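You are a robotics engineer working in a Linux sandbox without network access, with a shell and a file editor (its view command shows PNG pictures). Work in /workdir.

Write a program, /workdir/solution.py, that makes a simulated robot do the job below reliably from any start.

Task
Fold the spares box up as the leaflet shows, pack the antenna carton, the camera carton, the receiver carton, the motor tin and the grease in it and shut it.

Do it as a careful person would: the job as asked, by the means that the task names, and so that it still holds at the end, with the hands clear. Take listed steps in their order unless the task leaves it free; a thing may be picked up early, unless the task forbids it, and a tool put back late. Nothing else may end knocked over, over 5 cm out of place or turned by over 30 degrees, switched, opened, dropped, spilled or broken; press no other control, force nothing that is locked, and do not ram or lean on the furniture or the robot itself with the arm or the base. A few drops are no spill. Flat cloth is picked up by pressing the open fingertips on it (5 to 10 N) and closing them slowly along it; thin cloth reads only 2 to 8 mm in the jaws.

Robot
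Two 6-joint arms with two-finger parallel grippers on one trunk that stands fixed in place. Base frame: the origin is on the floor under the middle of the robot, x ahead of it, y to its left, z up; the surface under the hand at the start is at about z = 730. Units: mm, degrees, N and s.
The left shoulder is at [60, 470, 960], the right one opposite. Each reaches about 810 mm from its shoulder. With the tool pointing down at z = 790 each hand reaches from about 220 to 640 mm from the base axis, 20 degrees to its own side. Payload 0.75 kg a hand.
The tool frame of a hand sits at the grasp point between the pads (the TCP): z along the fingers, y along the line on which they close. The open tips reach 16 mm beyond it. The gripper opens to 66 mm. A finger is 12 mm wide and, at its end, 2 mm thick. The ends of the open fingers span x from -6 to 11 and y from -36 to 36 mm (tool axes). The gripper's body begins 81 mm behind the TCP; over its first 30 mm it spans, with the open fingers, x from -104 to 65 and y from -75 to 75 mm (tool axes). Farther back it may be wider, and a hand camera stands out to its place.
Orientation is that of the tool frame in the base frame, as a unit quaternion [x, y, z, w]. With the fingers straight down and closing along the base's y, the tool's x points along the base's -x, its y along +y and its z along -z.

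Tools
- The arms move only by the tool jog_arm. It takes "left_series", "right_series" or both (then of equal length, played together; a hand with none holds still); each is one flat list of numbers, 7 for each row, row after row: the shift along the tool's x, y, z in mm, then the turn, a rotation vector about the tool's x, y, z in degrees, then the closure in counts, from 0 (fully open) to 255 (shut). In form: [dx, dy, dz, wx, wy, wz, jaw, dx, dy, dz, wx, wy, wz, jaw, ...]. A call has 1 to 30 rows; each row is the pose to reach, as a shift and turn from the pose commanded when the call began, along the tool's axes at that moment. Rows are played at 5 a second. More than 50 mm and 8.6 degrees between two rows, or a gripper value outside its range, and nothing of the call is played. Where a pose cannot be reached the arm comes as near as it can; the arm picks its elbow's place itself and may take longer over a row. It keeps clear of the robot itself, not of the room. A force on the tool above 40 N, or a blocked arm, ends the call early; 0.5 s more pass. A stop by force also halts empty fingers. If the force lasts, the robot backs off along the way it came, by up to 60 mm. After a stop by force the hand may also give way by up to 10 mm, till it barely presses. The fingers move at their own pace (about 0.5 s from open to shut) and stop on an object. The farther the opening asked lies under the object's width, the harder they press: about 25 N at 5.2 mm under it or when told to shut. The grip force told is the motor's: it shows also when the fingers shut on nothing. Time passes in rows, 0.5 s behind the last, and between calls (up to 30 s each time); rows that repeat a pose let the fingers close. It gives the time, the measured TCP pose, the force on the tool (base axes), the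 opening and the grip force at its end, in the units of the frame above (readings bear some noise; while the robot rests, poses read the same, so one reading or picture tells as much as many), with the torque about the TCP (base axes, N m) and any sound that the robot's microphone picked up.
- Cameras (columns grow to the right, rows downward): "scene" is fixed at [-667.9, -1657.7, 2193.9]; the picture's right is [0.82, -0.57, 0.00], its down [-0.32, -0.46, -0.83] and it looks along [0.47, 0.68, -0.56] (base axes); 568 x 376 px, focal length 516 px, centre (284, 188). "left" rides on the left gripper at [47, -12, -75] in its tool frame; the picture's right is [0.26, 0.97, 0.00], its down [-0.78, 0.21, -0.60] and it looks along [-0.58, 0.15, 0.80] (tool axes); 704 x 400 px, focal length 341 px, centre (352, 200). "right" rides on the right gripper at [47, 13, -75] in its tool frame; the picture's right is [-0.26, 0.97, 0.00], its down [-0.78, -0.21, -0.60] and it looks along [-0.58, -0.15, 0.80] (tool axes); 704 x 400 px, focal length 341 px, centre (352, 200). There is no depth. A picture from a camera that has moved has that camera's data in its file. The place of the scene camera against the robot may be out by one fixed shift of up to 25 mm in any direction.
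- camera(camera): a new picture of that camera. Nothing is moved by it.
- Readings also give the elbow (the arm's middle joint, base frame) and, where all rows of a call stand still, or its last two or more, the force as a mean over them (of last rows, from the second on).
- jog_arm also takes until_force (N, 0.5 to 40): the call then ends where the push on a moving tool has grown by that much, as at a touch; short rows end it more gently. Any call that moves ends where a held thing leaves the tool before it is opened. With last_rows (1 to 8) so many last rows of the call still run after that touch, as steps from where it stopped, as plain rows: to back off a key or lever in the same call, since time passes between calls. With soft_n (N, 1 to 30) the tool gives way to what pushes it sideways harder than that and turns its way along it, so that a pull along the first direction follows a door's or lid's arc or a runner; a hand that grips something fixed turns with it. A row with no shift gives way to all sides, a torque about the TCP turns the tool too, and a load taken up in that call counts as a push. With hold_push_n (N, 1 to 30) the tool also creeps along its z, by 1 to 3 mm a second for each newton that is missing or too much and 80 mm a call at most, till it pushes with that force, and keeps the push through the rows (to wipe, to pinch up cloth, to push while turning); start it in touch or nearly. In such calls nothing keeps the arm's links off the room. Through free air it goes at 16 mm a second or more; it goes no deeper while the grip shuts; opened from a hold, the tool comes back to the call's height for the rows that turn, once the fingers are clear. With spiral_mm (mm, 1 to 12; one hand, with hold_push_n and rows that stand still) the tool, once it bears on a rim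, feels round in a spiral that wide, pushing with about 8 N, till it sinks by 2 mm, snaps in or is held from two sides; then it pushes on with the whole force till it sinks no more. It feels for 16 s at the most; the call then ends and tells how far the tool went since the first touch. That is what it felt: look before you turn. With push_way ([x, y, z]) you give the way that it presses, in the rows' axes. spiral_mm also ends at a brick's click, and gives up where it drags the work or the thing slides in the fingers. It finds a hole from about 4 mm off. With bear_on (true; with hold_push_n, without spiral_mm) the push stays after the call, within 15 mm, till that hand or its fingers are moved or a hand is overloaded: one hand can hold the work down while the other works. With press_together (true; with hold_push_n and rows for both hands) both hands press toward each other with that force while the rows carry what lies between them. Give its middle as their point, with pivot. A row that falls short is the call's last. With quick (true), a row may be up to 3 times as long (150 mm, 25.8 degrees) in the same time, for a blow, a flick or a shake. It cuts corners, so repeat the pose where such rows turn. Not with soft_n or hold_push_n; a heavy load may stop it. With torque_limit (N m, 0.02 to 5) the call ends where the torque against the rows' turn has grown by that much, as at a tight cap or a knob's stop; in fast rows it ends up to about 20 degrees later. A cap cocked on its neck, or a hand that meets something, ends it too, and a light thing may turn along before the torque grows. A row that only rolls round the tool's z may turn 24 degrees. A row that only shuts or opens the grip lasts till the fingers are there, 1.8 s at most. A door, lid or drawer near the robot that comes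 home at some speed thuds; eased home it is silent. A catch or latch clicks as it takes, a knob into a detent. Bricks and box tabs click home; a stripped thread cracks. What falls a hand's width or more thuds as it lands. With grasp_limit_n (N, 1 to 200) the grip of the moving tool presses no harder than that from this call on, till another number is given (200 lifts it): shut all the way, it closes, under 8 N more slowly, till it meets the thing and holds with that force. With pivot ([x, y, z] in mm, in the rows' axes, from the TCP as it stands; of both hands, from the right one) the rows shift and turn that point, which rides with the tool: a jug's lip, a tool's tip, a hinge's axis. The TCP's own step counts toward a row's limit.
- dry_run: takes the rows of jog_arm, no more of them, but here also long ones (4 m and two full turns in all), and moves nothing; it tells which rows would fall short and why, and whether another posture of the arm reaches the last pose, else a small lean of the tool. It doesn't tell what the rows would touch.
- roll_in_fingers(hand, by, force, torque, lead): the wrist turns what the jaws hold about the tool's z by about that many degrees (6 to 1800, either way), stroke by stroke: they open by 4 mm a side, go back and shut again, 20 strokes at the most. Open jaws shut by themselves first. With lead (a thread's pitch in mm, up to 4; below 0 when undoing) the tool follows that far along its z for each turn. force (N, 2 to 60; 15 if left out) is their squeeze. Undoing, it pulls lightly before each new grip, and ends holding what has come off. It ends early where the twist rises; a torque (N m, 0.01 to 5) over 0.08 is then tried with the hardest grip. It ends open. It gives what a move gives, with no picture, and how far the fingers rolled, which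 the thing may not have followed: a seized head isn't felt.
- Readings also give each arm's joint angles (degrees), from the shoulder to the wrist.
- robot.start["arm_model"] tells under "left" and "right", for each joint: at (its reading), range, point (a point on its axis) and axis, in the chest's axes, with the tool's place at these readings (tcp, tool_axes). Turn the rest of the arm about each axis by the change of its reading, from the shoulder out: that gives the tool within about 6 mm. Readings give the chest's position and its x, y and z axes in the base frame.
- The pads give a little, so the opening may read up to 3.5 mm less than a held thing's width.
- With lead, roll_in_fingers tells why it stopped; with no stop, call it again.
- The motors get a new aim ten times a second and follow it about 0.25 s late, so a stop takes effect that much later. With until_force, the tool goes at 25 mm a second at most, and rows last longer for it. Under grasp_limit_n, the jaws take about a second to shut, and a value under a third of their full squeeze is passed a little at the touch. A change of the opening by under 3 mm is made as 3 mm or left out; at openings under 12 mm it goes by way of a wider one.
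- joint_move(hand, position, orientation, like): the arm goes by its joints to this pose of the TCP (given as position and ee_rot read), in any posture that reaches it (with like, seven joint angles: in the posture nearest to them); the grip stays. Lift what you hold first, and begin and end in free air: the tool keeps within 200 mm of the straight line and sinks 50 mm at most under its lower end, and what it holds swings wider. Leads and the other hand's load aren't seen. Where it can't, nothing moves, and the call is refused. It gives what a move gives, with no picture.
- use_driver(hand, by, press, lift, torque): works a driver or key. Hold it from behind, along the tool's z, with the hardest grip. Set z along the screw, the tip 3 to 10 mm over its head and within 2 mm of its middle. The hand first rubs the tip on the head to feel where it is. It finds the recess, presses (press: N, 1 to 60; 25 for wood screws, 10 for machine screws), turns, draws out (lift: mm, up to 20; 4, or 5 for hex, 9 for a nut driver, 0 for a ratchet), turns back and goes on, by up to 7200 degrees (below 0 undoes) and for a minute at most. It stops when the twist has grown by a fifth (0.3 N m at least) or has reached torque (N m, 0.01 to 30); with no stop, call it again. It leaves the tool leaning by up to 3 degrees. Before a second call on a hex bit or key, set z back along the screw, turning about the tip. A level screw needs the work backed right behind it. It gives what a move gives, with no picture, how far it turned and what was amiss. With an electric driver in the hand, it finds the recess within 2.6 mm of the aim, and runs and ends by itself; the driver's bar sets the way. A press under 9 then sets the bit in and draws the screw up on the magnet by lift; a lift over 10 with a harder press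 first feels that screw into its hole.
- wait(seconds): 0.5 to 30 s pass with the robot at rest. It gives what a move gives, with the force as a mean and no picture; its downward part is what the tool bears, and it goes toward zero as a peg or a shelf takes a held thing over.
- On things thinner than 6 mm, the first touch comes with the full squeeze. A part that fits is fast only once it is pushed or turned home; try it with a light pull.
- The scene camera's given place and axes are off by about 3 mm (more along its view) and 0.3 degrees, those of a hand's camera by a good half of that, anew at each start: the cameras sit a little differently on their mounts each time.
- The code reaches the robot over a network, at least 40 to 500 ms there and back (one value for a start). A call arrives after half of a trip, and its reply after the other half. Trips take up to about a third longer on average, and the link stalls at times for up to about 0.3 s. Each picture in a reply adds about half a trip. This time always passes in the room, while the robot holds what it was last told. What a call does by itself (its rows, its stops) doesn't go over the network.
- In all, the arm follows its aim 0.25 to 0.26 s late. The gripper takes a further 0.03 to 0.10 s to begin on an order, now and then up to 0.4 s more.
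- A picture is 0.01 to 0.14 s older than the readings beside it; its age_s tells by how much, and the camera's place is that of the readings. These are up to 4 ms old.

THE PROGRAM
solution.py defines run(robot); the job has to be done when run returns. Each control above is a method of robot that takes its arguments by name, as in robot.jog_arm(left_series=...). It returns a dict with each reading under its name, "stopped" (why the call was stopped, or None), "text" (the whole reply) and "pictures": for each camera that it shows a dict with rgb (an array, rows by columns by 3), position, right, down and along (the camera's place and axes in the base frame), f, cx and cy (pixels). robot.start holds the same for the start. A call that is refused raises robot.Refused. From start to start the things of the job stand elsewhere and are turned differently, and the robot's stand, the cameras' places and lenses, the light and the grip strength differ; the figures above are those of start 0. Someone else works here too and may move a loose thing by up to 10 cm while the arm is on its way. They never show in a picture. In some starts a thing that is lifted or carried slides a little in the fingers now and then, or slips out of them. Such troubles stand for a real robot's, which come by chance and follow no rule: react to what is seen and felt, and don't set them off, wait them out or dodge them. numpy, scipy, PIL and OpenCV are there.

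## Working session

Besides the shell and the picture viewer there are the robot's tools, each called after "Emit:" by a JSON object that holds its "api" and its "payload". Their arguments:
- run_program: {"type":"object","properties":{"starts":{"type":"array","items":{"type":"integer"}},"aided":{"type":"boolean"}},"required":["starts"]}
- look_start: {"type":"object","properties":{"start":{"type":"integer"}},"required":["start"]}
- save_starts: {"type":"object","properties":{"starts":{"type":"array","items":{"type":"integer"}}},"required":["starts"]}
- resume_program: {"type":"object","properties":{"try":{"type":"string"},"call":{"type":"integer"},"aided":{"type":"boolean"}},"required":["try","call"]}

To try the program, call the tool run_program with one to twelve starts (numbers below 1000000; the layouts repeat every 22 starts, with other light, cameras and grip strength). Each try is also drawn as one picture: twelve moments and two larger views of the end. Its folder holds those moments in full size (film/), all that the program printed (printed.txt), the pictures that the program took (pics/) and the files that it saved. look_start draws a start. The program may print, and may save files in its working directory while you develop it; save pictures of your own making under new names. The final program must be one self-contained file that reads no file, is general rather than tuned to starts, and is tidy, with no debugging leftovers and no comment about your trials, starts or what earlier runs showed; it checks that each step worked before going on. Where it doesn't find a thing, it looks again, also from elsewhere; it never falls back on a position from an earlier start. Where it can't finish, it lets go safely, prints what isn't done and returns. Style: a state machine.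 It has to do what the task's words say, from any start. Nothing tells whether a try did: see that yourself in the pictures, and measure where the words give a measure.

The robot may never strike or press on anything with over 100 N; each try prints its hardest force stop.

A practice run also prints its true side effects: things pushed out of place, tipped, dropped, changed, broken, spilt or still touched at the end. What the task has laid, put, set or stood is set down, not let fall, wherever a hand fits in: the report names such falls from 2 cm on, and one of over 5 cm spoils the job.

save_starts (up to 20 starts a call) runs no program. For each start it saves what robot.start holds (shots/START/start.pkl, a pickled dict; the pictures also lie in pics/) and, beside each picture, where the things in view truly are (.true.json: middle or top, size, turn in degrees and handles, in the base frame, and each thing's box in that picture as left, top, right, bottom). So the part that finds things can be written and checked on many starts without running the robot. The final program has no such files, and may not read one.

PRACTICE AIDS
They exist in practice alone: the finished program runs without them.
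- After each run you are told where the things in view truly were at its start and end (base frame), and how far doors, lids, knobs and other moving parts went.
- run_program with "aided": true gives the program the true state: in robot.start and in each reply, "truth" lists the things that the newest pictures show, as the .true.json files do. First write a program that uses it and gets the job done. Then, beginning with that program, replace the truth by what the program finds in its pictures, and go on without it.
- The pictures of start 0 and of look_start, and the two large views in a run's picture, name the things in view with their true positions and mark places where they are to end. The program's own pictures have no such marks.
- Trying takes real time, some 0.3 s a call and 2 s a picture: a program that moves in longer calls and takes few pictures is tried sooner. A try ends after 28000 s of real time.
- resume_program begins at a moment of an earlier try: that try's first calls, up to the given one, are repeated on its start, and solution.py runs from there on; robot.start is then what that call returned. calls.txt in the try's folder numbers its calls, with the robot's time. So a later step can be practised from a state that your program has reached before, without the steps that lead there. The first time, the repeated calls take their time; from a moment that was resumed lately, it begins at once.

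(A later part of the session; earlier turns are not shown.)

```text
truly, parts that move: spares box left side turns from 90 (shut) to 0 (open) degrees: 0 at the start, 0 to 161.6 on the way, 89.9 at the end; spares box left front ear turns from 90 (shut) to 0 (open) degrees: -0 at the start, -78.9 to 151.6 on the way, 89.6 at the end; spares box right side turns from 90 (shut) to 0 (open) degrees: 0 at the start, -0.1 to 161.7 on the way, 89.8 at the end; spares box left back ear turns from 90 (shut) to 0 (open) degrees: 0 at the start, -78.9 to 172.1 on the way, 89.4 at the end; spares box right back ear turns from 90 (shut) to 0 (open) degrees: 0 at the start, -78.9 to 172.1 on the way, 89.4 at the end; spares box front wall turns from 90 (shut) to 0 (open) degrees: -0 at the start, -0 to 90.6 on the way, 89.3 at the end; spares box right front ear turns from 90 (shut) to 0 (open) degrees: -0 at the start, -78.9 to 150.2 on the way, 89.6 at the end; spares box wall top turns from 90 (shut) to 0 (open) degrees: -0 at the start, -0 to 97.7 on the way, 91.5 at the end
Trouble while trying to shut the lid: stopped in row 6 (right hand): the held thing left the tool; the commanded pose is now the measured one
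The box is folded, packed and shut.

start 218: the program ran to its end; ended at 1212 s after 566 calls; force stops 0; side effects: none; picture: runs/076_start218/film.png
truly, at the start (base frame, mm): spares box middle [334.0, 172.0, 731.0], turned -101.0 degrees; antenna carton middle [447.0, -136.0, 740.0], turned -61.0 degrees; spares box inside top [336.0, 171.0, 733.0], turned -101.0 degrees; camera carton middle [430.0, 358.0, 740.0], turned 39.0 degrees; receiver carton middle [442.0, 437.0, 739.0], turned -97.0 degrees; motor tin middle [422.0, -36.0, 741.0], turned -137.0 degrees; grease middle [564.0, 24.0, 740.0], turned -149.0 degrees; spares box right side middle [314.0, 65.0, 731.0], turned to 0.0 degrees (shut 90.0, open 0.0); spares box right front ear middle [229.0, 81.0, 731.0], turned to -0.0 degrees (shut 90.0, open 0.0); spares box right back ear middle [396.0, 49.0, 731.0], turned to 0.0 degrees (shut 90.0, open 0.0); spares box left side middle [355.0, 279.0, 731.0], turned to 0.0 degrees (shut 90.0, open 0.0); spares box left back ear middle [437.0, 263.0, 731.0], turned to 0.0 degrees (shut 90.0, open 0.0); spares box left front ear middle [269.0, 295.0, 731.0], turned to -0.0 degrees (shut 90.0, open 0.0); spares box right lid wing middle [479.0, 44.0, 731.0], turned to 0.0 degrees (shut 90.0, open 0.0); spares box front wall middle [251.0, 188.0, 731.0], turned to -0.0 degrees (shut 90.0, open 0.0); spares box back wall middle [417.0, 156.0, 731.0], turned to -0.0 degrees (shut 90.0, open 0.0)
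truly, at the end (base frame, mm): spares box middle [328.0, -34.0, 731.0], turned 0.0 degrees; spares box inside top [328.0, -32.0, 733.0], turned 0.0 degrees; race tray middle [268.0, -280.0, 742.0], turned -90.0 degrees; spares box wall top middle [328.0, -93.0, 776.0], turned to 93.6 degrees (shut 90.0, open 0.0); spares box front wall middle [328.0, -96.0, 754.0], turned to 89.4 degrees (shut 90.0, open 0.0); spares box inner wall middle [328.0, -89.0, 754.0], turned to 85.5 degrees (shut 90.0, open 0.0); spares box lid flap middle [328.0, -84.0, 758.0], turned to 86.6 degrees (shut 90.0, open 0.0); spares box lid middle [328.0, -27.0, 776.0], turned to 92.9 degrees (shut 90.0, open 0.0); spares box back wall middle [329.0, 29.0, 754.0], turned to 87.2 degrees (shut 90.0, open 0.0); spares box left back ear middle [267.0, 25.0, 754.0], turned to 89.4 degrees (shut 90.0, open 0.0); spares box right lid wing middle [410.0, -30.0, 760.0], turned to 91.6 degrees (shut 90.0, open 0.0); spares box left lid wing middle [246.0, -29.0, 760.0], turned to 89.4 degrees (shut 90.0, open 0.0); spares box right side middle [415.0, -35.0, 754.0], turned to 89.8 degrees (shut 90.0, open 0.0); spares box left side middle [242.0, -34.0, 754.0], turned to 89.7 degrees (shut 90.0, open 0.0); box leaflet middle [703.0, 152.0, 863.0], turned -90.0 degrees
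truly, parts that move: spares box right side turns from 90 (shut) to 0 (open) degrees: 0 at the start, -0.1 to 161.7 on the way, 89.8 at the end; spares box right front ear turns from 90 (shut) to 0 (open) degrees: -0 at the start, -78.9 to 146.8 on the way, 89.6 at the end; spares box right back ear turns from 90 (shut) to 0 (open) degrees: 0 at the start, -78.9 to 172 on the way, 89.3 at the end; spares box left side turns from 90 (shut) to 0 (open) degrees: 0 at the start, -0.1 to 161.6 on the way, 89.7 at the end; spares box left back ear turns from 90 (shut) to 0 (open) degrees: 0 at the start, -78.9 to 172 on the way, 89.4 at the end; spares box left front ear turns from 90 (shut) to 0 (open) degrees: -0 at the start, -78.9 to 147.6 on the way, 89.6 at the end; spares box right lid wing turns from 90 (shut) to 0 (open) degrees: 0 at the start, 0 to 167.5 on the way, 91.6 at the end; spares box front wall turns from 90 (shut) to 0 (open) degrees: -0 at the start, -0 to 90.6 on the way, 89.4 at the end
The box is folded, packed and shut.

start 219: the program ran to its end; ended at 1212 s after 579 calls; force stops 0; side effects: none; picture: runs/076_start219/film.png
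truly, at the start (base frame, mm): spares box middle [351.0, 19.0, 731.0], turned -54.0 degrees; antenna carton middle [472.0, -127.0, 740.0], turned 12.0 degrees; spares box inside top [352.0, 20.0, 733.0], turned -54.0 degrees; camera carton middle [559.0, 357.0, 740.0], turned -95.0 degrees; receiver carton middle [359.0, 266.0, 739.0], turned 121.0 degrees; motor tin middle [423.0, -209.0, 741.0], turned -160.0 degrees; grease middle [557.0, -120.0, 740.0], turned -85.0 degrees; spares box left back ear middle [356.0, 156.0, 731.0], turned to 0.0 degrees (shut 90.0, open 0.0); spares box left side middle [288.0, 108.0, 731.0], turned to 0.0 degrees (shut 90.0, open 0.0); spares box back wall middle [420.0, 68.0, 731.0], turned to -0.0 degrees (shut 90.0, open 0.0); spares box left lid wing middle [429.0, 195.0, 731.0], turned to 0.0 degrees (shut 90.0, open 0.0); spares box right front ear middle [344.0, -120.0, 731.0], turned to -0.0 degrees (shut 90.0, open 0.0); spares box left front ear middle [217.0, 57.0, 731.0], turned to -0.0 degrees (shut 90.0, open 0.0); spares box front wall middle [282.0, -30.0, 731.0], turned to -0.0 degrees (shut 90.0, open 0.0); spares box right side middle [415.0, -70.0, 731.0], turned to 0.0 degrees (shut 90.0, open 0.0); spares box lid middle [484.0, 114.0, 731.0], turned to -0.0 degrees (shut 90.0, open 0.0)
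truly, at the end (base frame, mm): spares box middle [319.0, -36.0, 731.0], turned 0.0 degrees; spares box inside top [319.0, -34.0, 733.0], turned 0.0 degrees; race tray middle [268.0, -330.0, 742.0], turned -90.0 degrees; spares box wall top middle [319.0, -95.0, 776.0], turned to 94.0 degrees (shut 90.0, open 0.0); spares box front wall middle [319.0, -98.0, 754.0], turned to 89.4 degrees (shut 90.0, open 0.0); spares box inner wall middle [319.0, -91.0, 754.0], turned to 85.1 degrees (shut 90.0, open 0.0); spares box lid flap middle [319.0, -86.0, 758.0], turned to 86.5 degrees (shut 90.0, open 0.0); spares box lid middle [319.0, -29.0, 776.0], turned to 93.0 degrees (shut 90.0, open 0.0); spares box back wall middle [319.0, 27.0, 754.0], turned to 87.2 degrees (shut 90.0, open 0.0); spares box left lid wing middle [237.0, -31.0, 760.0], turned to 91.9 degrees (shut 90.0, open 0.0); spares box left side middle [232.0, -36.0, 754.0], turned to 90.1 degrees (shut 90.0, open 0.0); spares box right lid wing middle [400.0, -32.0, 760.0], turned to 91.7 degrees (shut 90.0, open 0.0); spares box left back ear middle [258.0, 23.0, 754.0], turned to 89.4 degrees (shut 90.0, open 0.0); spares box right side middle [405.0, -36.0, 754.0], turned to 89.8 degrees (shut 90.0, open 0.0); box leaflet middle [720.0, 119.0, 863.0], turned -87.0 degrees
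truly, parts that move: spares box left back ear turns from 90 (shut) to 0 (open) degrees: 0 at the start, -78.9 to 172 on the way, 89.4 at the end; spares box left side turns from 90 (shut) to 0 (open) degrees: 0 at the start, -0.1 to 161.6 on the way, 90.1 at the end; spares box back wall turns from 90 (shut) to 0 (open) degrees: -0 at the start, -0.2 to 90.7 on the way, 87.2 at the end; spares box left lid wing turns from 90 (shut) to 0 (open) degrees: 0 at the start, 0 to 170.1 on the way, 91.9 at the end; spares box right front ear turns from 90 (shut) to 0 (open) degrees: -0 at the start, -78.9 to 149.9 on the way, 89.6 at the end; spares box left front ear turns from 90 (shut) to 0 (open) degrees: -0 at the start, -78.9 to 152.6 on the way, 89.6 at the end; spares box front wall turns from 90 (shut) to 0 (open) degrees: -0 at the start, -0 to 90.6 on the way, 89.4 at the end; spares box right side turns from 90 (shut) to 0 (open) degrees: 0 at the start, 0 to 161.6 on the way, 89.8 at the end
The box is folded, packed and shut.

start 220: the program ran to its end; ended at 1287 s after 618 calls; force stops 0; side effects: none; picture: runs/076_start220/film.png
truly, at the start (base frame, mm): spares box middle [375.0, 87.0, 731.0], turned -68.0 degrees; spares box inside top [377.0, 87.0, 733.0], turned -68.0 degrees; camera carton middle [567.0, 302.0, 740.0], turned 47.0 degrees; receiver carton middle [573.0, 422.0, 739.0], turned 50.0 degrees; motor tin middle [317.0, -136.0, 741.0], turned 135.0 degrees; spares box left back ear middle [413.0, 219.0, 731.0], turned to 0.0 degrees (shut 90.0, open 0.0); spares box left lid wing middle [494.0, 239.0, 731.0], turned to 0.0 degrees (shut 90.0, open 0.0); spares box left side middle [335.0, 188.0, 731.0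], turned to 0.0 degrees (shut 90.0, open 0.0); spares box back wall middle [454.0, 118.0, 731.0], turned to -0.0 degrees (shut 90.0, open 0.0); spares box lid middle [527.0, 147.0, 731.0], turned to -0.0 degrees (shut 90.0, open 0.0); spares box left front ear middle [255.0, 156.0, 731.0], turned to -0.0 degrees (shut 90.0, open 0.0); spares box lid flap middle [597.0, 174.0, 731.0], turned to 0.0 degrees (shut 90.0, open 0.0); spares box front wall middle [297.0, 56.0, 731.0], turned to -0.0 degrees (shut 90.0, open 0.0); spares box right back ear middle [493.0, 16.0, 731.0], turned to 0.0 degrees (shut 90.0, open 0.0); spares box wall top middle [273.0, 46.0, 731.0], turned to -0.0 degrees (shut 90.0, open 0.0); spares box right side middle [415.0, -15.0, 731.0], turned to 0.0 degrees (shut 90.0, open 0.0)
truly, at the end (base frame, mm): spares box middle [318.0, -37.0, 731.0], turned -1.0 degrees; spares box inside top [318.0, -36.0, 733.0], turned -1.0 degrees; race tray middle [368.0, -330.0, 742.0], turned -90.0 degrees; spares box wall top middle [317.0, -96.0, 776.0], turned to 93.9 degrees (shut 90.0, open 0.0); spares box front wall middle [317.0, -99.0, 754.0], turned to 89.4 degrees (shut 90.0, open 0.0); spares box inner wall middle [317.0, -92.0, 754.0], turned to 85.1 degrees (shut 90.0, open 0.0); spares box lid flap middle [317.0, -88.0, 757.0], turned to 86.1 degrees (shut 90.0, open 0.0); spares box lid middle [318.0, -30.0, 776.0], turned to 93.4 degrees (shut 90.0, open 0.0); spares box back wall middle [319.0, 25.0, 754.0], turned to 87.2 degrees (shut 90.0, open 0.0); spares box right lid wing middle [399.0, -34.0, 759.0], turned to 92.9 degrees (shut 90.0, open 0.0); spares box right side middle [404.0, -39.0, 754.0], turned to 89.8 degrees (shut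 90.0, open 0.0); spares box left lid wing middle [236.0, -31.0, 759.0], turned to 90.7 degrees (shut 90.0, open 0.0); spares box left side middle [231.0, -36.0, 754.0], turned to 90.0 degrees (shut 90.0, open 0.0); spares box left back ear middle [258.0, 22.0, 754.0], turned to 89.4 degrees (shut 90.0, open 0.0)
truly, parts that move: spares box left back ear turns from 90 (shut) to 0 (open) degrees: 0 at the start, -78.9 to 172.1 on the way, 89.4 at the end; spares box left lid wing turns from 90 (shut) to 0 (open) degrees: 0 at the start, 0 to 166.1 on the way, 90.7 at the end; spares box left side turns from 90 (shut) to 0 (open) degrees: 0 at the start, 0 to 161.6 on the way, 90 at the end; spares box back wall turns from 90 (shut) to 0 (open) degrees: -0 at the start, -0.2 to 90.7 on the way, 87.2 at the end; spares box lid turns from 90 (shut) to 0 (open) degrees: -0 at the start, -0.4 to 93.8 on the way, 93.4 at the end; spares box left front ear turns from 90 (shut) to 0 (open) degrees: -0 at the start, -78.9 to 149.1 on the way, 89.6 at the end; spares box lid flap turns from 90 (shut) to 0 (open) degrees: 0 at the start, 0 to 133.5 on the way, 86.1 at the end; spares box front wall turns from 90 (shut) to 0 (open) degrees: -0 at the start, -0 to 90.6 on the way, 89.4 at the end
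Trouble while trying to make room for folding: the motor tin is not well in the fingers
The box is folded, packed and shut.

start 221: the program ran to its end; ended at 1246 s after 590 calls; force stops 0; side effects: none; picture: runs/076_start221/film.png
truly, at the start (base frame, mm): spares box middle [293.0, 71.0, 731.0], turned -59.0 degrees; antenna carton middle [404.0, -129.0, 740.0], turned -110.0 degrees; spares box inside top [295.0, 72.0, 733.0], turned -59.0 degrees; camera carton middle [483.0, 309.0, 740.0], turned 24.0 degrees; receiver carton middle [289.0, 344.0, 739.0], turned -110.0 degrees; motor tin middle [661.0, -160.0, 741.0], turned -15.0 degrees; grease middle [570.0, -146.0, 740.0], turned 113.0 degrees; spares box left lid wing middle [386.0, 241.0, 731.0], turned to 0.0 degrees (shut 90.0, open 0.0); spares box left back ear middle [310.0, 208.0, 731.0], turned to 0.0 degrees (shut 90.0, open 0.0); spares box lid middle [434.0, 154.0, 731.0], turned to -0.0 degrees (shut 90.0, open 0.0); spares box lid flap middle [498.0, 192.0, 731.0], turned to 0.0 degrees (shut 90.0, open 0.0); spares box back wall middle [366.0, 114.0, 731.0], turned to -0.0 degrees (shut 90.0, open 0.0); spares box left side middle [238.0, 166.0, 731.0], turned to 0.0 degrees (shut 90.0, open 0.0); spares box right lid wing middle [486.0, 71.0, 731.0], turned to 0.0 degrees (shut 90.0, open 0.0); spares box right back ear middle [421.0, 20.0, 731.0], turned to 0.0 degrees (shut 90.0, open 0.0); race tray middle [268.0, -380.0, 742.0], turned -90.0 degrees
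truly, at the end (base frame, mm): spares box middle [321.0, -36.0, 731.0], turned 1.0 degrees; spares box inside top [321.0, -34.0, 733.0], turned 1.0 degrees; race tray middle [268.0, -380.0, 742.0], turned -90.0 degrees; spares box wall top middle [322.0, -95.0, 776.0], turned to 92.6 degrees (shut 90.0, open 0.0); spares box front wall middle [322.0, -98.0, 754.0], turned to 89.4 degrees (shut 90.0, open 0.0); spares box inner wall middle [322.0, -91.0, 754.0], turned to 86.5 degrees (shut 90.0, open 0.0); spares box lid flap middle [322.0, -86.0, 758.0], turned to 86.6 degrees (shut 90.0, open 0.0); spares box lid middle [321.0, -29.0, 776.0], turned to 92.9 degrees (shut 90.0, open 0.0); spares box back wall middle [321.0, 27.0, 754.0], turned to 87.2 degrees (shut 90.0, open 0.0); spares box right lid wing middle [402.0, -31.0, 760.0], turned to 93.8 degrees (shut 90.0, open 0.0); spares box left lid wing middle [240.0, -33.0, 760.0], turned to 90.8 degrees (shut 90.0, open 0.0); spares box right side middle [408.0, -35.0, 754.0], turned to 89.9 degrees (shut 90.0, open 0.0); spares box left side middle [235.0, -37.0, 754.0], turned to 89.9 degrees (shut 90.0, open 0.0); spares box left back ear middle [260.0, 22.0, 754.0], turned to 89.4 degrees (shut 90.0, open 0.0); box leaflet middle [715.0, 105.0, 863.0], turned -90.0 degrees
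truly, parts that move: spares box left lid wing turns from 90 (shut) to 0 (open) degrees: 0 at the start, 0 to 166.2 on the way, 90.8 at the end; spares box left back ear turns from 90 (shut) to 0 (open) degrees: 0 at the start, -78.6 to 172 on the way, 89.4 at the end; spares box lid turns from 90 (shut) to 0 (open) degrees: -0 at the start, -0.2 to 93 on the way, 92.9 at the end; spares box lid flap turns from 90 (shut) to 0 (open) degrees: 0 at the start, 0 to 129.1 on the way, 86.6 at the end; spares box back wall turns from 90 (shut) to 0 (open) degrees: -0 at the start, -0.1 to 90.7 on the way, 87.2 at the end; spares box left side turns from 90 (shut) to 0 (open) degrees: 0 at the start, -0.1 to 161.1 on the way, 89.9 at the end; spares box right lid wing turns from 90 (shut) to 0 (open) degrees: 0 at the start, 0 to 172 on the way, 93.8 at the end; spares box right back ear turns from 90 (shut) to 0 (open) degrees: 0 at the start, -78.9 to 172 on the way, 89.4 at the end
The box is folded, packed and shut.

start 222: the program ran to its end; ended at 1260 s after 570 calls; force stops 0; side effects: none; picture: runs/076_start222/film.png
truly, at the start (base frame, mm): spares box middle [308.0, 96.0, 731.0], turned -74.0 degrees; antenna carton middle [294.0, -204.0, 740.0], turned 119.0 degrees; spares box inside top [309.0, 96.0, 733.0], turned -74.0 degrees; camera carton middle [503.0, 334.0, 740.0], turned -23.0 degrees; receiver carton middle [572.0, 224.0, 739.0], turned -26.0 degrees; motor tin middle [467.0, -123.0, 741.0], turned -31.0 degrees; grease middle [375.0, -107.0, 740.0], turned 128.0 degrees; spares box left back ear middle [358.0, 224.0, 731.0], turned to 0.0 degrees (shut 90.0, open 0.0); spares box left lid wing middle [440.0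, 236.0, 731.0], turned to 0.0 degrees (shut 90.0, open 0.0); spares box right side middle [337.0, -9.0, 731.0], turned to 0.0 degrees (shut 90.0, open 0.0); spares box right front ear middle [254.0, -33.0, 731.0], turned to -0.0 degrees (shut 90.0, open 0.0); spares box right back ear middle [418.0, 14.0, 731.0], turned to 0.0 degrees (shut 90.0, open 0.0); spares box left side middle [278.0, 201.0, 731.0], turned to 0.0 degrees (shut 90.0, open 0.0); spares box lid middle [465.0, 141.0, 731.0], turned to -0.0 degrees (shut 90.0, open 0.0); spares box back wall middle [389.0, 119.0, 731.0], turned to -0.0 degrees (shut 90.0, open 0.0); spares box lid flap middle [536.0, 161.0, 731.0], turned to -0.0 degrees (shut 90.0, open 0.0)
truly, at the end (base frame, mm): spares box middle [321.0, -41.0, 731.0], turned -1.0 degrees; spares box inside top [321.0, -39.0, 733.0], turned -1.0 degrees; race tray middle [268.0, -380.0, 742.0], turned -90.0 degrees; spares box wall top middle [320.0, -100.0, 776.0], turned to 93.9 degrees (shut 90.0, open 0.0); spares box front wall middle [320.0, -103.0, 754.0], turned to 89.4 degrees (shut 90.0, open 0.0); spares box inner wall middle [320.0, -96.0, 754.0], turned to 85.2 degrees (shut 90.0, open 0.0); spares box lid flap middle [320.0, -91.0, 758.0], turned to 86.5 degrees (shut 90.0, open 0.0); spares box lid middle [321.0, -34.0, 776.0], turned to 93.0 degrees (shut 90.0, open 0.0); spares box right lid wing middle [402.0, -38.0, 760.0], turned to 92.7 degrees (shut 90.0, open 0.0); spares box right side middle [407.0, -42.0, 754.0], turned to 89.8 degrees (shut 90.0, open 0.0); spares box back wall middle [321.0, 22.0, 754.0], turned to 87.2 degrees (shut 90.0, open 0.0); spares box left lid wing middle [240.0, -36.0, 760.0], turned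 to 94.4 degrees (shut 90.0, open 0.0); spares box left side middle [234.0, -40.0, 754.0], turned to 89.8 degrees (shut 90.0, open 0.0); spares box left back ear middle [260.0, 18.0, 754.0], turned to 89.4 degrees (shut 90.0, open 0.0)
truly, parts that move: spares box left back ear turns from 90 (shut) to 0 (open) degrees: 0 at the start, -78.9 to 172 on the way, 89.4 at the end; spares box left lid wing turns from 90 (shut) to 0 (open) degrees: 0 at the start, 0 to 171.2 on the way, 94.4 at the end; spares box right side turns from 90 (shut) to 0 (open) degrees: 0 at the start, 0 to 161.5 on the way, 89.8 at the end; spares box right front ear turns from 90 (shut) to 0 (open) degrees: -0 at the start, -78.8 to 152.5 on the way, 89.6 at the end; spares box right back ear turns from 90 (shut) to 0 (open) degrees: 0 at the start, -78.9 to 172 on the way, 89.4 at the end; spares box left side turns from 90 (shut) to 0 (open) degrees: 0 at the start, -0.1 to 161.6 on the way, 89.8 at the end; spares box lid turns from 90 (shut) to 0 (open) degrees: -0 at the start, -0.2 to 93 on the way, 93 at the end; spares box back wall turns from 90 (shut) to 0 (open) degrees: -0 at the start, -0.2 to 90.6 on the way, 87.2 at the end
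The box is folded, packed and shut.

start 223: the program ran to its end; ended at 1323 s after 570 calls; force stops 0; side effects: none; picture: runs/076_start223/film.png
truly, at the start (base frame, mm): spares box middle [361.0, 155.0, 731.0], turned -76.0 degrees; antenna carton middle [514.0, -11.0, 740.0], turned 19.0 degrees; spares box inside top [362.0, 155.0, 733.0], turned -76.0 degrees; camera carton middle [337.0, 360.0, 740.0], turned -125.0 degrees; receiver carton middle [411.0, 456.0, 739.0], turned -151.0 degrees; motor tin middle [381.0, -151.0, 741.0], turned -135.0 degrees; spares box right front ear middle [303.0, 28.0, 731.0], turned to -0.0 degrees (shut 90.0, open 0.0); spares box right side middle [388.0, 49.0, 731.0], turned to 0.0 degrees (shut 90.0, open 0.0); spares box right back ear middle [469.0, 70.0, 731.0], turned to 0.0 degrees (shut 90.0, open 0.0); spares box front wall middle [279.0, 134.0, 731.0], turned to -0.0 degrees (shut 90.0, open 0.0); spares box wall top middle [254.0, 128.0, 731.0], turned to -0.0 degrees (shut 90.0, open 0.0); spares box inner wall middle [229.0, 122.0, 731.0], turned to 0.0 degrees (shut 90.0, open 0.0); spares box left back ear middle [415.0, 281.0, 731.0], turned to 0.0 degrees (shut 90.0, open 0.0); spares box left side middle [334.0, 261.0, 731.0], turned to 0.0 degrees (shut 90.0, open 0.0); spares box back wall middle [442.0, 176.0, 731.0], turned to -0.0 degrees (shut 90.0, open 0.0); spares box left lid wing middle [497.0, 291.0, 731.0], turned to 0.0 degrees (shut 90.0, open 0.0)
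truly, at the end (base frame, mm): spares box middle [327.0, -36.0, 731.0], turned 1.0 degrees; spares box inside top [327.0, -34.0, 733.0], turned 1.0 degrees; race tray middle [318.0, -330.0, 742.0], turned -90.0 degrees; spares box wall top middle [328.0, -94.0, 776.0], turned to 94.0 degrees (shut 90.0, open 0.0); spares box front wall middle [328.0, -97.0, 754.0], turned to 89.4 degrees (shut 90.0, open 0.0); spares box inner wall middle [327.0, -90.0, 754.0], turned to 85.1 degrees (shut 90.0, open 0.0); spares box lid flap middle [327.0, -86.0, 753.0], turned to 84.5 degrees (shut 90.0, open 0.0); spares box lid middle [326.0, -28.0, 774.0], turned to 95.1 degrees (shut 90.0, open 0.0); spares box back wall middle [326.0, 27.0, 754.0], turned to 87.4 degrees (shut 90.0, open 0.0); spares box left side middle [240.0, -37.0, 754.0], turned to 90.0 degrees (shut 90.0, open 0.0); spares box left lid wing middle [246.0, -32.0, 757.0], turned to 94.5 degrees (shut 90.0, open 0.0); spares box right side middle [413.0, -34.0, 754.0], turned to 89.8 degrees (shut 90.0, open 0.0); spares box right lid wing middle [407.0, -29.0, 757.0], turned to 93.6 degrees (shut 90.0, open 0.0); spares box left back ear middle [265.0, 22.0, 754.0], turned to 89.4 degrees (shut 90.0, open 0.0); box leaflet middle [738.0, 150.0, 863.0], turned -86.0 degrees
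truly, parts that move: spares box right front ear turns from 90 (shut) to 0 (open) degrees: -0 at the start, -78.9 to 151.7 on the way, 89.6 at the end; spares box right side turns from 90 (shut) to 0 (open) degrees: 0 at the start, 0 to 161.6 on the way, 89.8 at the end; spares box right back ear turns from 90 (shut) to 0 (open) degrees: 0 at the start, -78.9 to 172.1 on the way, 89.4 at the end; spares box front wall turns from 90 (shut) to 0 (open) degrees: -0 at the start, -0 to 90.6 on the way, 89.4 at the end; spares box wall top turns from 90 (shut) to 0 (open) degrees: -0 at the start, -0 to 97.2 on the way, 94 at the end; spares box inner wall turns from 90 (shut) to 0 (open) degrees: 0 at the start, -1.6 to 112 on the way, 85.1 at the end; spares box left back ear turns from 90 (shut) to 0 (open) degrees: 0 at the start, -78.9 to 172 on the way, 89.4 at the end; spares box left side turns from 90 (shut) to 0 (open) degrees: 0 at the start, 0 to 161.6 on the way, 90 at the end
Trouble while trying to pack the spares: the motor tin is not well in the fingers
The box is folded, packed and shut.
```

```bash
cd /workdir && ls runs/076_start212/pics | tail -14; ls runs/076_start212/film; tail -5 runs/076_start212/calls.txt | cut -c1-200
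```

```text
662_left.json
662_left.png
679_left.json
679_left.png
689_left.json
689_left.png
691_left.json
691_left.png
700_left.json
700_left.png
722_left.json
722_left.png
732_left.json
732_left.png
00_0s.png
01_42s.png
02_97s.png
03_148s.png
04_207s.png
05_326s.png
06_466s.png
07_713s.png
08_836s.png
09_979s.png
10_1211s.png
11_1408s.png
669 1396.0 s jog_arm
670 1399.3 s jog_arm
671 1403.5 s jog_arm
672 1403.6 s camera
673 1407.9 s jog_arm
```

View /workdir/runs/076_start215/film.png

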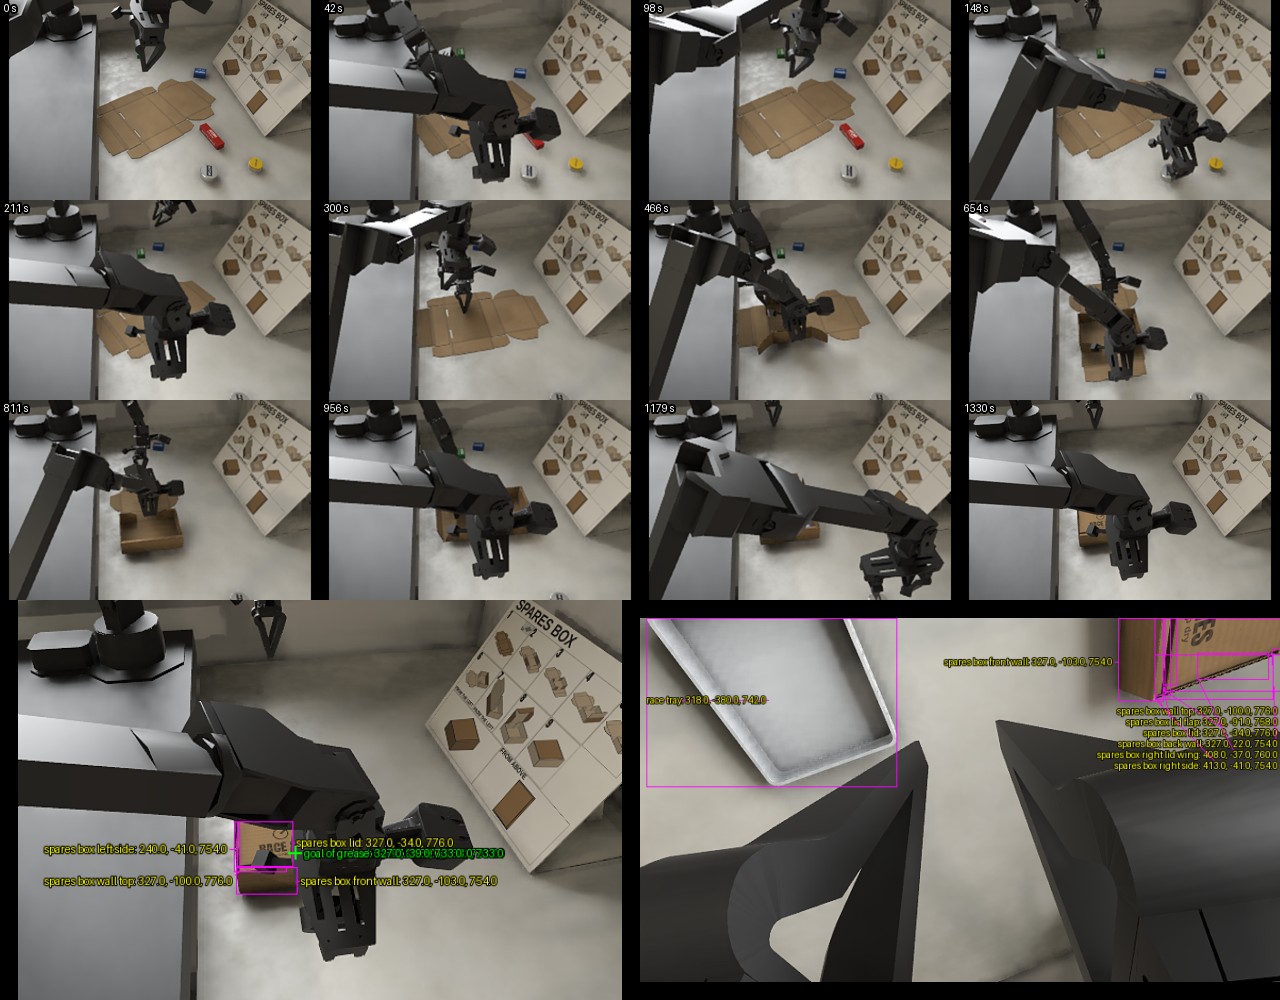

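```bash
cd /workdir && cat > dev/montage.py <<'E'
import sys,glob,cv2,numpy as np
run=sys.argv[1]; tiles=[]
for d in sorted(glob.glob(f'/workdir/runs/{run}_start*')):
    ps=sorted(glob.glob(d+'/pics/*.png'))
    row=[]
    for p in (ps[-3],ps[-1]):
        im=cv2.imread(p)[20:330,150:560]; im=cv2.resize(im,(320,242),interpolation=cv2.INTER_AREA)
        cv2.putText(im,d[-3:]+' '+p.split('/')[-1][:3],(4,16),0,0.55,(0,255,255),2); row.append(im)
    tiles.append(np.hstack(row))
while len(tiles)%2: tiles.append(tiles[0]*0)
cv2.imwrite('/tmp/m.png',np.vstack([np.hstack(tiles[i:i+2]) for i in range(0,len(tiles),2)]))
E
python dev/montage.py 076
```

```text
(no output)
```

View /tmp/m.png

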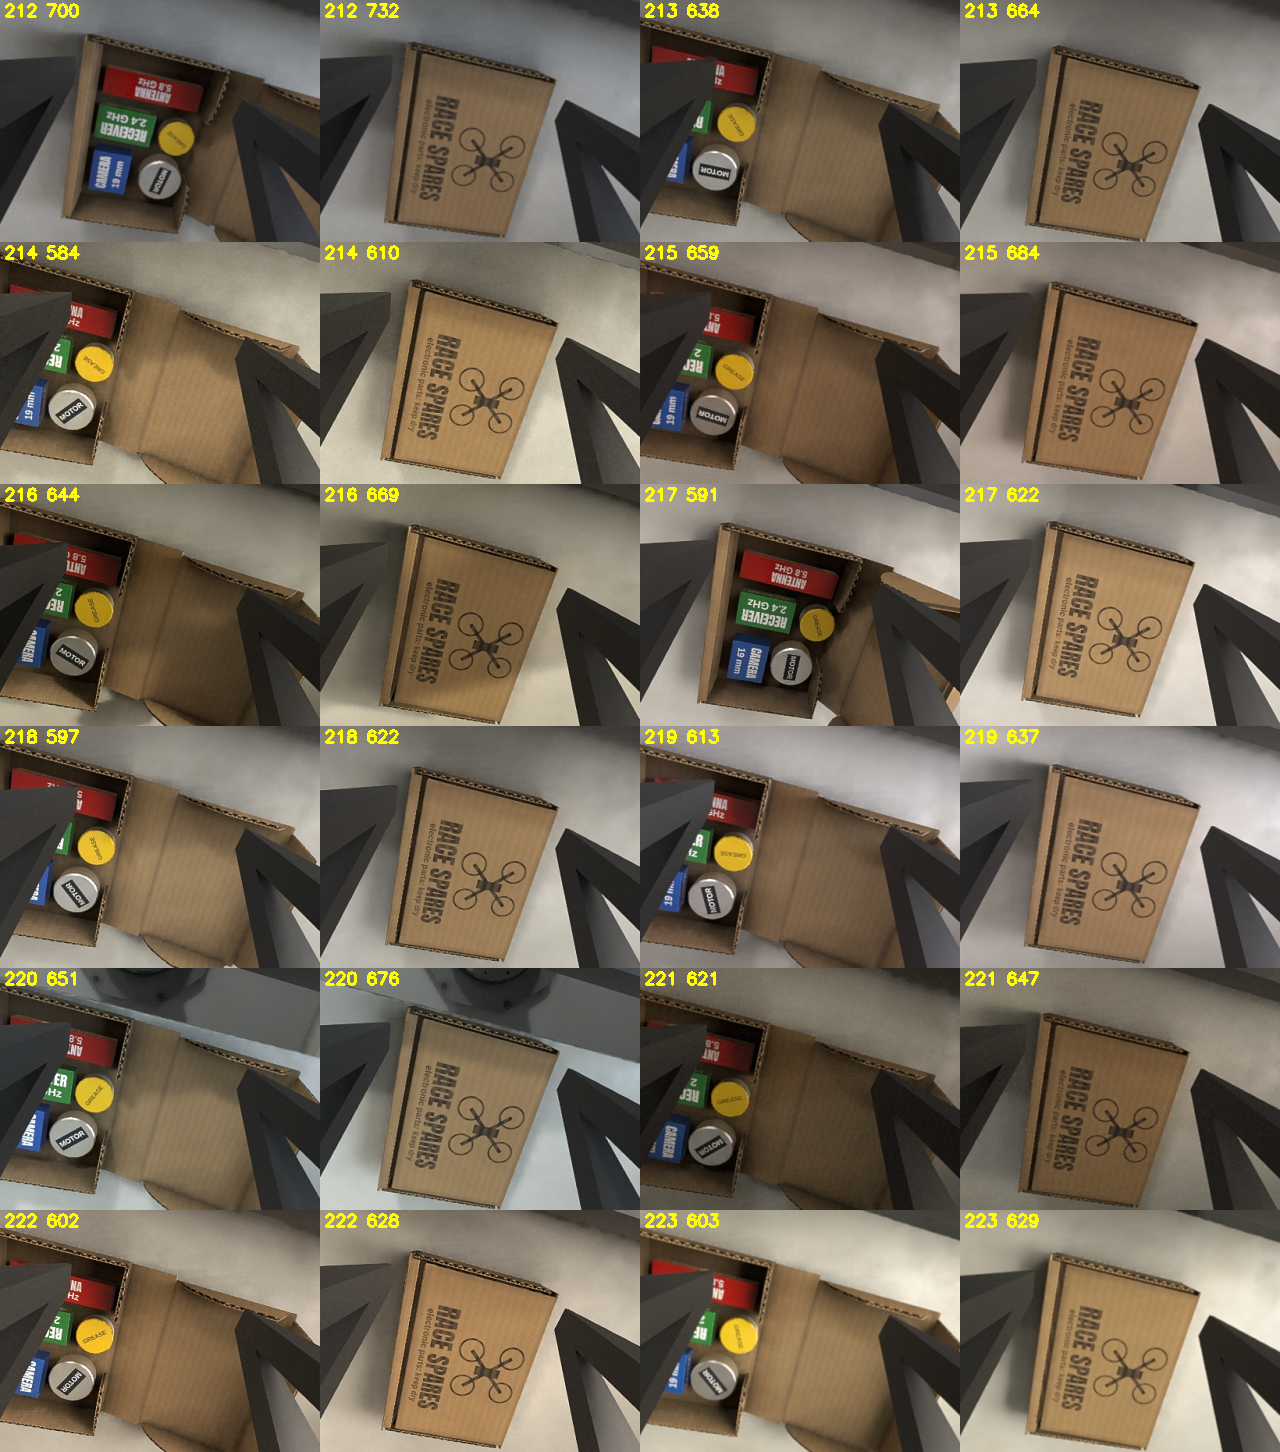

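Emit:
{"api": "run_program", "payload": {"starts": [4998,4999,5000,5001,5002,5003,5004,5005,5006,5007]}}

```text
start 4998: the program ran to its end; ended at 1312 s after 577 calls; force stops 0; side effects: none; picture: runs/077_start4998/film.png
truly, at the start (base frame, mm): spares box middle [306.0, 45.0, 731.0], turned -102.0 degrees; antenna carton middle [436.0, -210.0, 740.0], turned 95.0 degrees; spares box inside top [308.0, 44.0, 733.0], turned -102.0 degrees; camera carton middle [386.0, 413.0, 740.0], turned -13.0 degrees; receiver carton middle [517.0, 202.0, 739.0], turned 29.0 degrees; motor tin middle [348.0, -220.0, 741.0], turned 74.0 degrees; grease middle [535.0, -131.0, 740.0], turned -91.0 degrees; spares box left side middle [328.0, 152.0, 731.0], turned to 0.0 degrees (shut 90.0, open 0.0); spares box left back ear middle [410.0, 134.0, 731.0], turned to 0.0 degrees (shut 90.0, open 0.0); spares box left front ear middle [243.0, 169.0, 731.0], turned to -0.0 degrees (shut 90.0, open 0.0); spares box left lid wing middle [489.0, 107.0, 731.0], turned to 0.0 degrees (shut 90.0, open 0.0); spares box back wall middle [388.0, 27.0, 731.0], turned to -0.0 degrees (shut 90.0, open 0.0); spares box lid middle [466.0, 11.0, 731.0], turned to -0.0 degrees (shut 90.0, open 0.0); spares box right back ear middle [365.0, -79.0, 731.0], turned to 0.0 degrees (shut 90.0, open 0.0); spares box front wall middle [223.0, 62.0, 731.0], turned to -0.0 degrees (shut 90.0, open 0.0); spares box right side middle [283.0, -62.0, 731.0], turned to 0.0 degrees (shut 90.0, open 0.0)
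truly, at the end (base frame, mm): spares box middle [327.0, -34.0, 731.0], turned 1.0 degrees; spares box inside top [327.0, -33.0, 733.0], turned 1.0 degrees; race tray middle [268.0, -380.0, 742.0], turned -90.0 degrees; spares box wall top middle [328.0, -93.0, 776.0], turned to 94.3 degrees (shut 90.0, open 0.0); spares box front wall middle [328.0, -96.0, 754.0], turned to 89.4 degrees (shut 90.0, open 0.0); spares box inner wall middle [328.0, -89.0, 754.0], turned to 84.8 degrees (shut 90.0, open 0.0); spares box lid flap middle [328.0, -84.0, 758.0], turned to 86.3 degrees (shut 90.0, open 0.0); spares box lid middle [327.0, -27.0, 776.0], turned to 93.2 degrees (shut 90.0, open 0.0); spares box back wall middle [327.0, 28.0, 754.0], turned to 87.2 degrees (shut 90.0, open 0.0); spares box left lid wing middle [246.0, -31.0, 760.0], turned to 90.9 degrees (shut 90.0, open 0.0); spares box left side middle [241.0, -35.0, 754.0], turned to 89.9 degrees (shut 90.0, open 0.0); spares box right lid wing middle [408.0, -29.0, 760.0], turned to 96.0 degrees (shut 90.0, open 0.0); spares box right side middle [414.0, -33.0, 754.0], turned to 89.8 degrees (shut 90.0, open 0.0); spares box left back ear middle [266.0, 23.0, 754.0], turned to 89.4 degrees (shut 90.0, open 0.0); box leaflet middle [693.0, 136.0, 863.0], turned -90.0 degrees
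truly, parts that move: spares box left side turns from 90 (shut) to 0 (open) degrees: 0 at the start, 0 to 161.5 on the way, 89.9 at the end; spares box left back ear turns from 90 (shut) to 0 (open) degrees: 0 at the start, -78.9 to 172 on the way, 89.4 at the end; spares box left front ear turns from 90 (shut) to 0 (open) degrees: -0 at the start, -78.9 to 150.5 on the way, 89.6 at the end; spares box left lid wing turns from 90 (shut) to 0 (open) degrees: 0 at the start, 0 to 166.8 on the way, 90.9 at the end; spares box back wall turns from 90 (shut) to 0 (open) degrees: -0 at the start, -0.1 to 90.8 on the way, 87.2 at the end; spares box lid turns from 90 (shut) to 0 (open) degrees: -0 at the start, -0.3 to 93.5 on the way, 93.2 at the end; spares box right back ear turns from 90 (shut) to 0 (open) degrees: 0 at the start, -78.9 to 172 on the way, 89.4 at the end; spares box front wall turns from 90 (shut) to 0 (open) degrees: -0 at the start, -0.1 to 90.6 on the way, 89.4 at the end
The box is folded, packed and shut.

start 4999: the program ran to its end; ended at 1426 s after 618 calls; force stops 1, the hardest at 40 N; side effects: none; picture: runs/077_start4999/film.png
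truly, at the start (base frame, mm): spares box middle [417.0, 112.0, 731.0], turned -60.0 degrees; antenna carton middle [642.0, -197.0, 740.0], turned 116.0 degrees; spares box inside top [418.0, 113.0, 733.0], turned -60.0 degrees; camera carton middle [402.0, 332.0, 740.0], turned 97.0 degrees; receiver carton middle [536.0, 363.0, 739.0], turned 94.0 degrees; motor tin middle [299.0, -187.0, 741.0], turned -79.0 degrees; grease middle [492.0, -212.0, 740.0], turned 30.0 degrees; spares box left side middle [362.0, 206.0, 731.0], turned to 0.0 degrees (shut 90.0, open 0.0); spares box left back ear middle [434.0, 248.0, 731.0], turned to 0.0 degrees (shut 90.0, open 0.0); spares box left front ear middle [287.0, 162.0, 731.0], turned to -0.0 degrees (shut 90.0, open 0.0); spares box back wall middle [490.0, 154.0, 731.0], turned to -0.0 degrees (shut 90.0, open 0.0); spares box front wall middle [344.0, 69.0, 731.0], turned to -0.0 degrees (shut 90.0, open 0.0); spares box wall top middle [322.0, 56.0, 731.0], turned to -0.0 degrees (shut 90.0, open 0.0); spares box left lid wing middle [510.0, 281.0, 731.0], turned to 0.0 degrees (shut 90.0, open 0.0); spares box inner wall middle [300.0, 44.0, 731.0], turned to 0.0 degrees (shut 90.0, open 0.0); spares box lid middle [558.0, 194.0, 731.0], turned to -0.0 degrees (shut 90.0, open 0.0)
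truly, at the end (base frame, mm): spares box middle [329.0, -33.0, 731.0], turned 0.0 degrees; spares box inside top [329.0, -31.0, 733.0], turned 0.0 degrees; race tray middle [368.0, -380.0, 742.0], turned -90.0 degrees; spares box wall top middle [328.0, -92.0, 777.0], turned to 87.4 degrees (shut 90.0, open 0.0); spares box front wall middle [328.0, -95.0, 754.0], turned to 89.3 degrees (shut 90.0, open 0.0); spares box inner wall middle [328.0, -88.0, 755.0], turned to 91.7 degrees (shut 90.0, open 0.0); spares box lid flap middle [328.0, -83.0, 759.0], turned to 86.9 degrees (shut 90.0, open 0.0); spares box lid middle [329.0, -26.0, 777.0], turned to 92.5 degrees (shut 90.0, open 0.0); spares box back wall middle [329.0, 30.0, 754.0], turned to 87.2 degrees (shut 90.0, open 0.0); spares box right lid wing middle [410.0, -29.0, 760.0], turned to 92.2 degrees (shut 90.0, open 0.0); spares box right side middle [415.0, -34.0, 754.0], turned to 90.1 degrees (shut 90.0, open 0.0); spares box left lid wing middle [247.0, -28.0, 760.0], turned to 92.3 degrees (shut 90.0, open 0.0); spares box left back ear middle [268.0, 26.0, 754.0], turned to 89.4 degrees (shut 90.0, open 0.0); spares box left side middle [242.0, -32.0, 754.0], turned to 89.9 degrees (shut 90.0, open 0.0)
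truly, parts that move: spares box left side turns from 90 (shut) to 0 (open) degrees: 0 at the start, -0.1 to 161.6 on the way, 89.9 at the end; spares box left back ear turns from 90 (shut) to 0 (open) degrees: 0 at the start, -78.9 to 172 on the way, 89.4 at the end; spares box left front ear turns from 90 (shut) to 0 (open) degrees: -0 at the start, -78.9 to 148.8 on the way, 89.6 at the end; spares box back wall turns from 90 (shut) to 0 (open) degrees: -0 at the start, -0.3 to 90.7 on the way, 87.2 at the end; spares box front wall turns from 90 (shut) to 0 (open) degrees: -0 at the start, -0 to 90.7 on the way, 89.3 at the end; spares box wall top turns from 90 (shut) to 0 (open) degrees: -0 at the start, -0 to 97.8 on the way, 87.4 at the end; spares box left lid wing turns from 90 (shut) to 0 (open) degrees: 0 at the start, 0 to 166.4 on the way, 92.3 at the end; spares box inner wall turns from 90 (shut) to 0 (open) degrees: 0 at the start, -3 to 109.2 on the way, 91.7 at the end
Trouble while trying to fold and lock the front wall: stopped in row 6 (right hand): the force on the tool passed its limit at 40 N (the readings are from after the stop); the commanded pose is now the measured one
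The box is folded, packed and shut.

start 5000: the program ran to its end; ended at 1268 s after 591 calls; force stops 0; side effects: none; picture: runs/077_start5000/film.png
truly, at the start (base frame, mm): spares box middle [322.0, 60.0, 731.0], turned -90.0 degrees; antenna carton middle [547.0, -234.0, 740.0], turned 53.0 degrees; spares box inside top [324.0, 60.0, 733.0], turned -90.0 degrees; camera carton middle [442.0, 286.0, 740.0], turned 54.0 degrees; receiver carton middle [334.0, 242.0, 739.0], turned 167.0 degrees; motor tin middle [316.0, -153.0, 741.0], turned -92.0 degrees; grease middle [427.0, -118.0, 740.0], turned 28.0 degrees; spares box right side middle [321.0, -49.0, 731.0], turned to 0.0 degrees (shut 90.0, open 0.0); spares box right back ear middle [405.0, -50.0, 731.0], turned to 0.0 degrees (shut 90.0, open 0.0); spares box right front ear middle [235.0, -49.0, 731.0], turned to -0.0 degrees (shut 90.0, open 0.0); spares box left side middle [323.0, 169.0, 731.0], turned to 0.0 degrees (shut 90.0, open 0.0); spares box left front ear middle [236.0, 169.0, 731.0], turned to -0.0 degrees (shut 90.0, open 0.0); spares box left back ear middle [406.0, 168.0, 731.0], turned to 0.0 degrees (shut 90.0, open 0.0); spares box right lid wing middle [487.0, -40.0, 731.0], turned to 0.0 degrees (shut 90.0, open 0.0); spares box back wall middle [406.0, 59.0, 731.0], turned to -0.0 degrees (shut 90.0, open 0.0); spares box front wall middle [238.0, 60.0, 731.0], turned to -0.0 degrees (shut 90.0, open 0.0)
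truly, at the end (base frame, mm): spares box middle [324.0, -34.0, 731.0], turned 0.0 degrees; spares box inside top [324.0, -32.0, 733.0], turned 0.0 degrees; race tray middle [268.0, -380.0, 742.0], turned -90.0 degrees; spares box wall top middle [324.0, -92.0, 776.0], turned to 93.7 degrees (shut 90.0, open 0.0); spares box front wall middle [324.0, -95.0, 754.0], turned to 89.4 degrees (shut 90.0, open 0.0); spares box inner wall middle [324.0, -88.0, 754.0], turned to 85.4 degrees (shut 90.0, open 0.0); spares box lid flap middle [324.0, -84.0, 757.0], turned to 86.1 degrees (shut 90.0, open 0.0); spares box lid middle [324.0, -27.0, 776.0], turned to 93.4 degrees (shut 90.0, open 0.0); spares box back wall middle [324.0, 29.0, 754.0], turned to 87.2 degrees (shut 90.0, open 0.0); spares box right lid wing middle [405.0, -29.0, 759.0], turned to 94.1 degrees (shut 90.0, open 0.0); spares box right side middle [411.0, -34.0, 754.0], turned to 89.8 degrees (shut 90.0, open 0.0); spares box left back ear middle [263.0, 25.0, 754.0], turned to 89.4 degrees (shut 90.0, open 0.0); spares box left lid wing middle [242.0, -29.0, 759.0], turned to 91.3 degrees (shut 90.0, open 0.0); spares box left side middle [237.0, -34.0, 754.0], turned to 89.8 degrees (shut 90.0, open 0.0); box leaflet middle [707.0, 66.0, 863.0], turned -87.0 degrees
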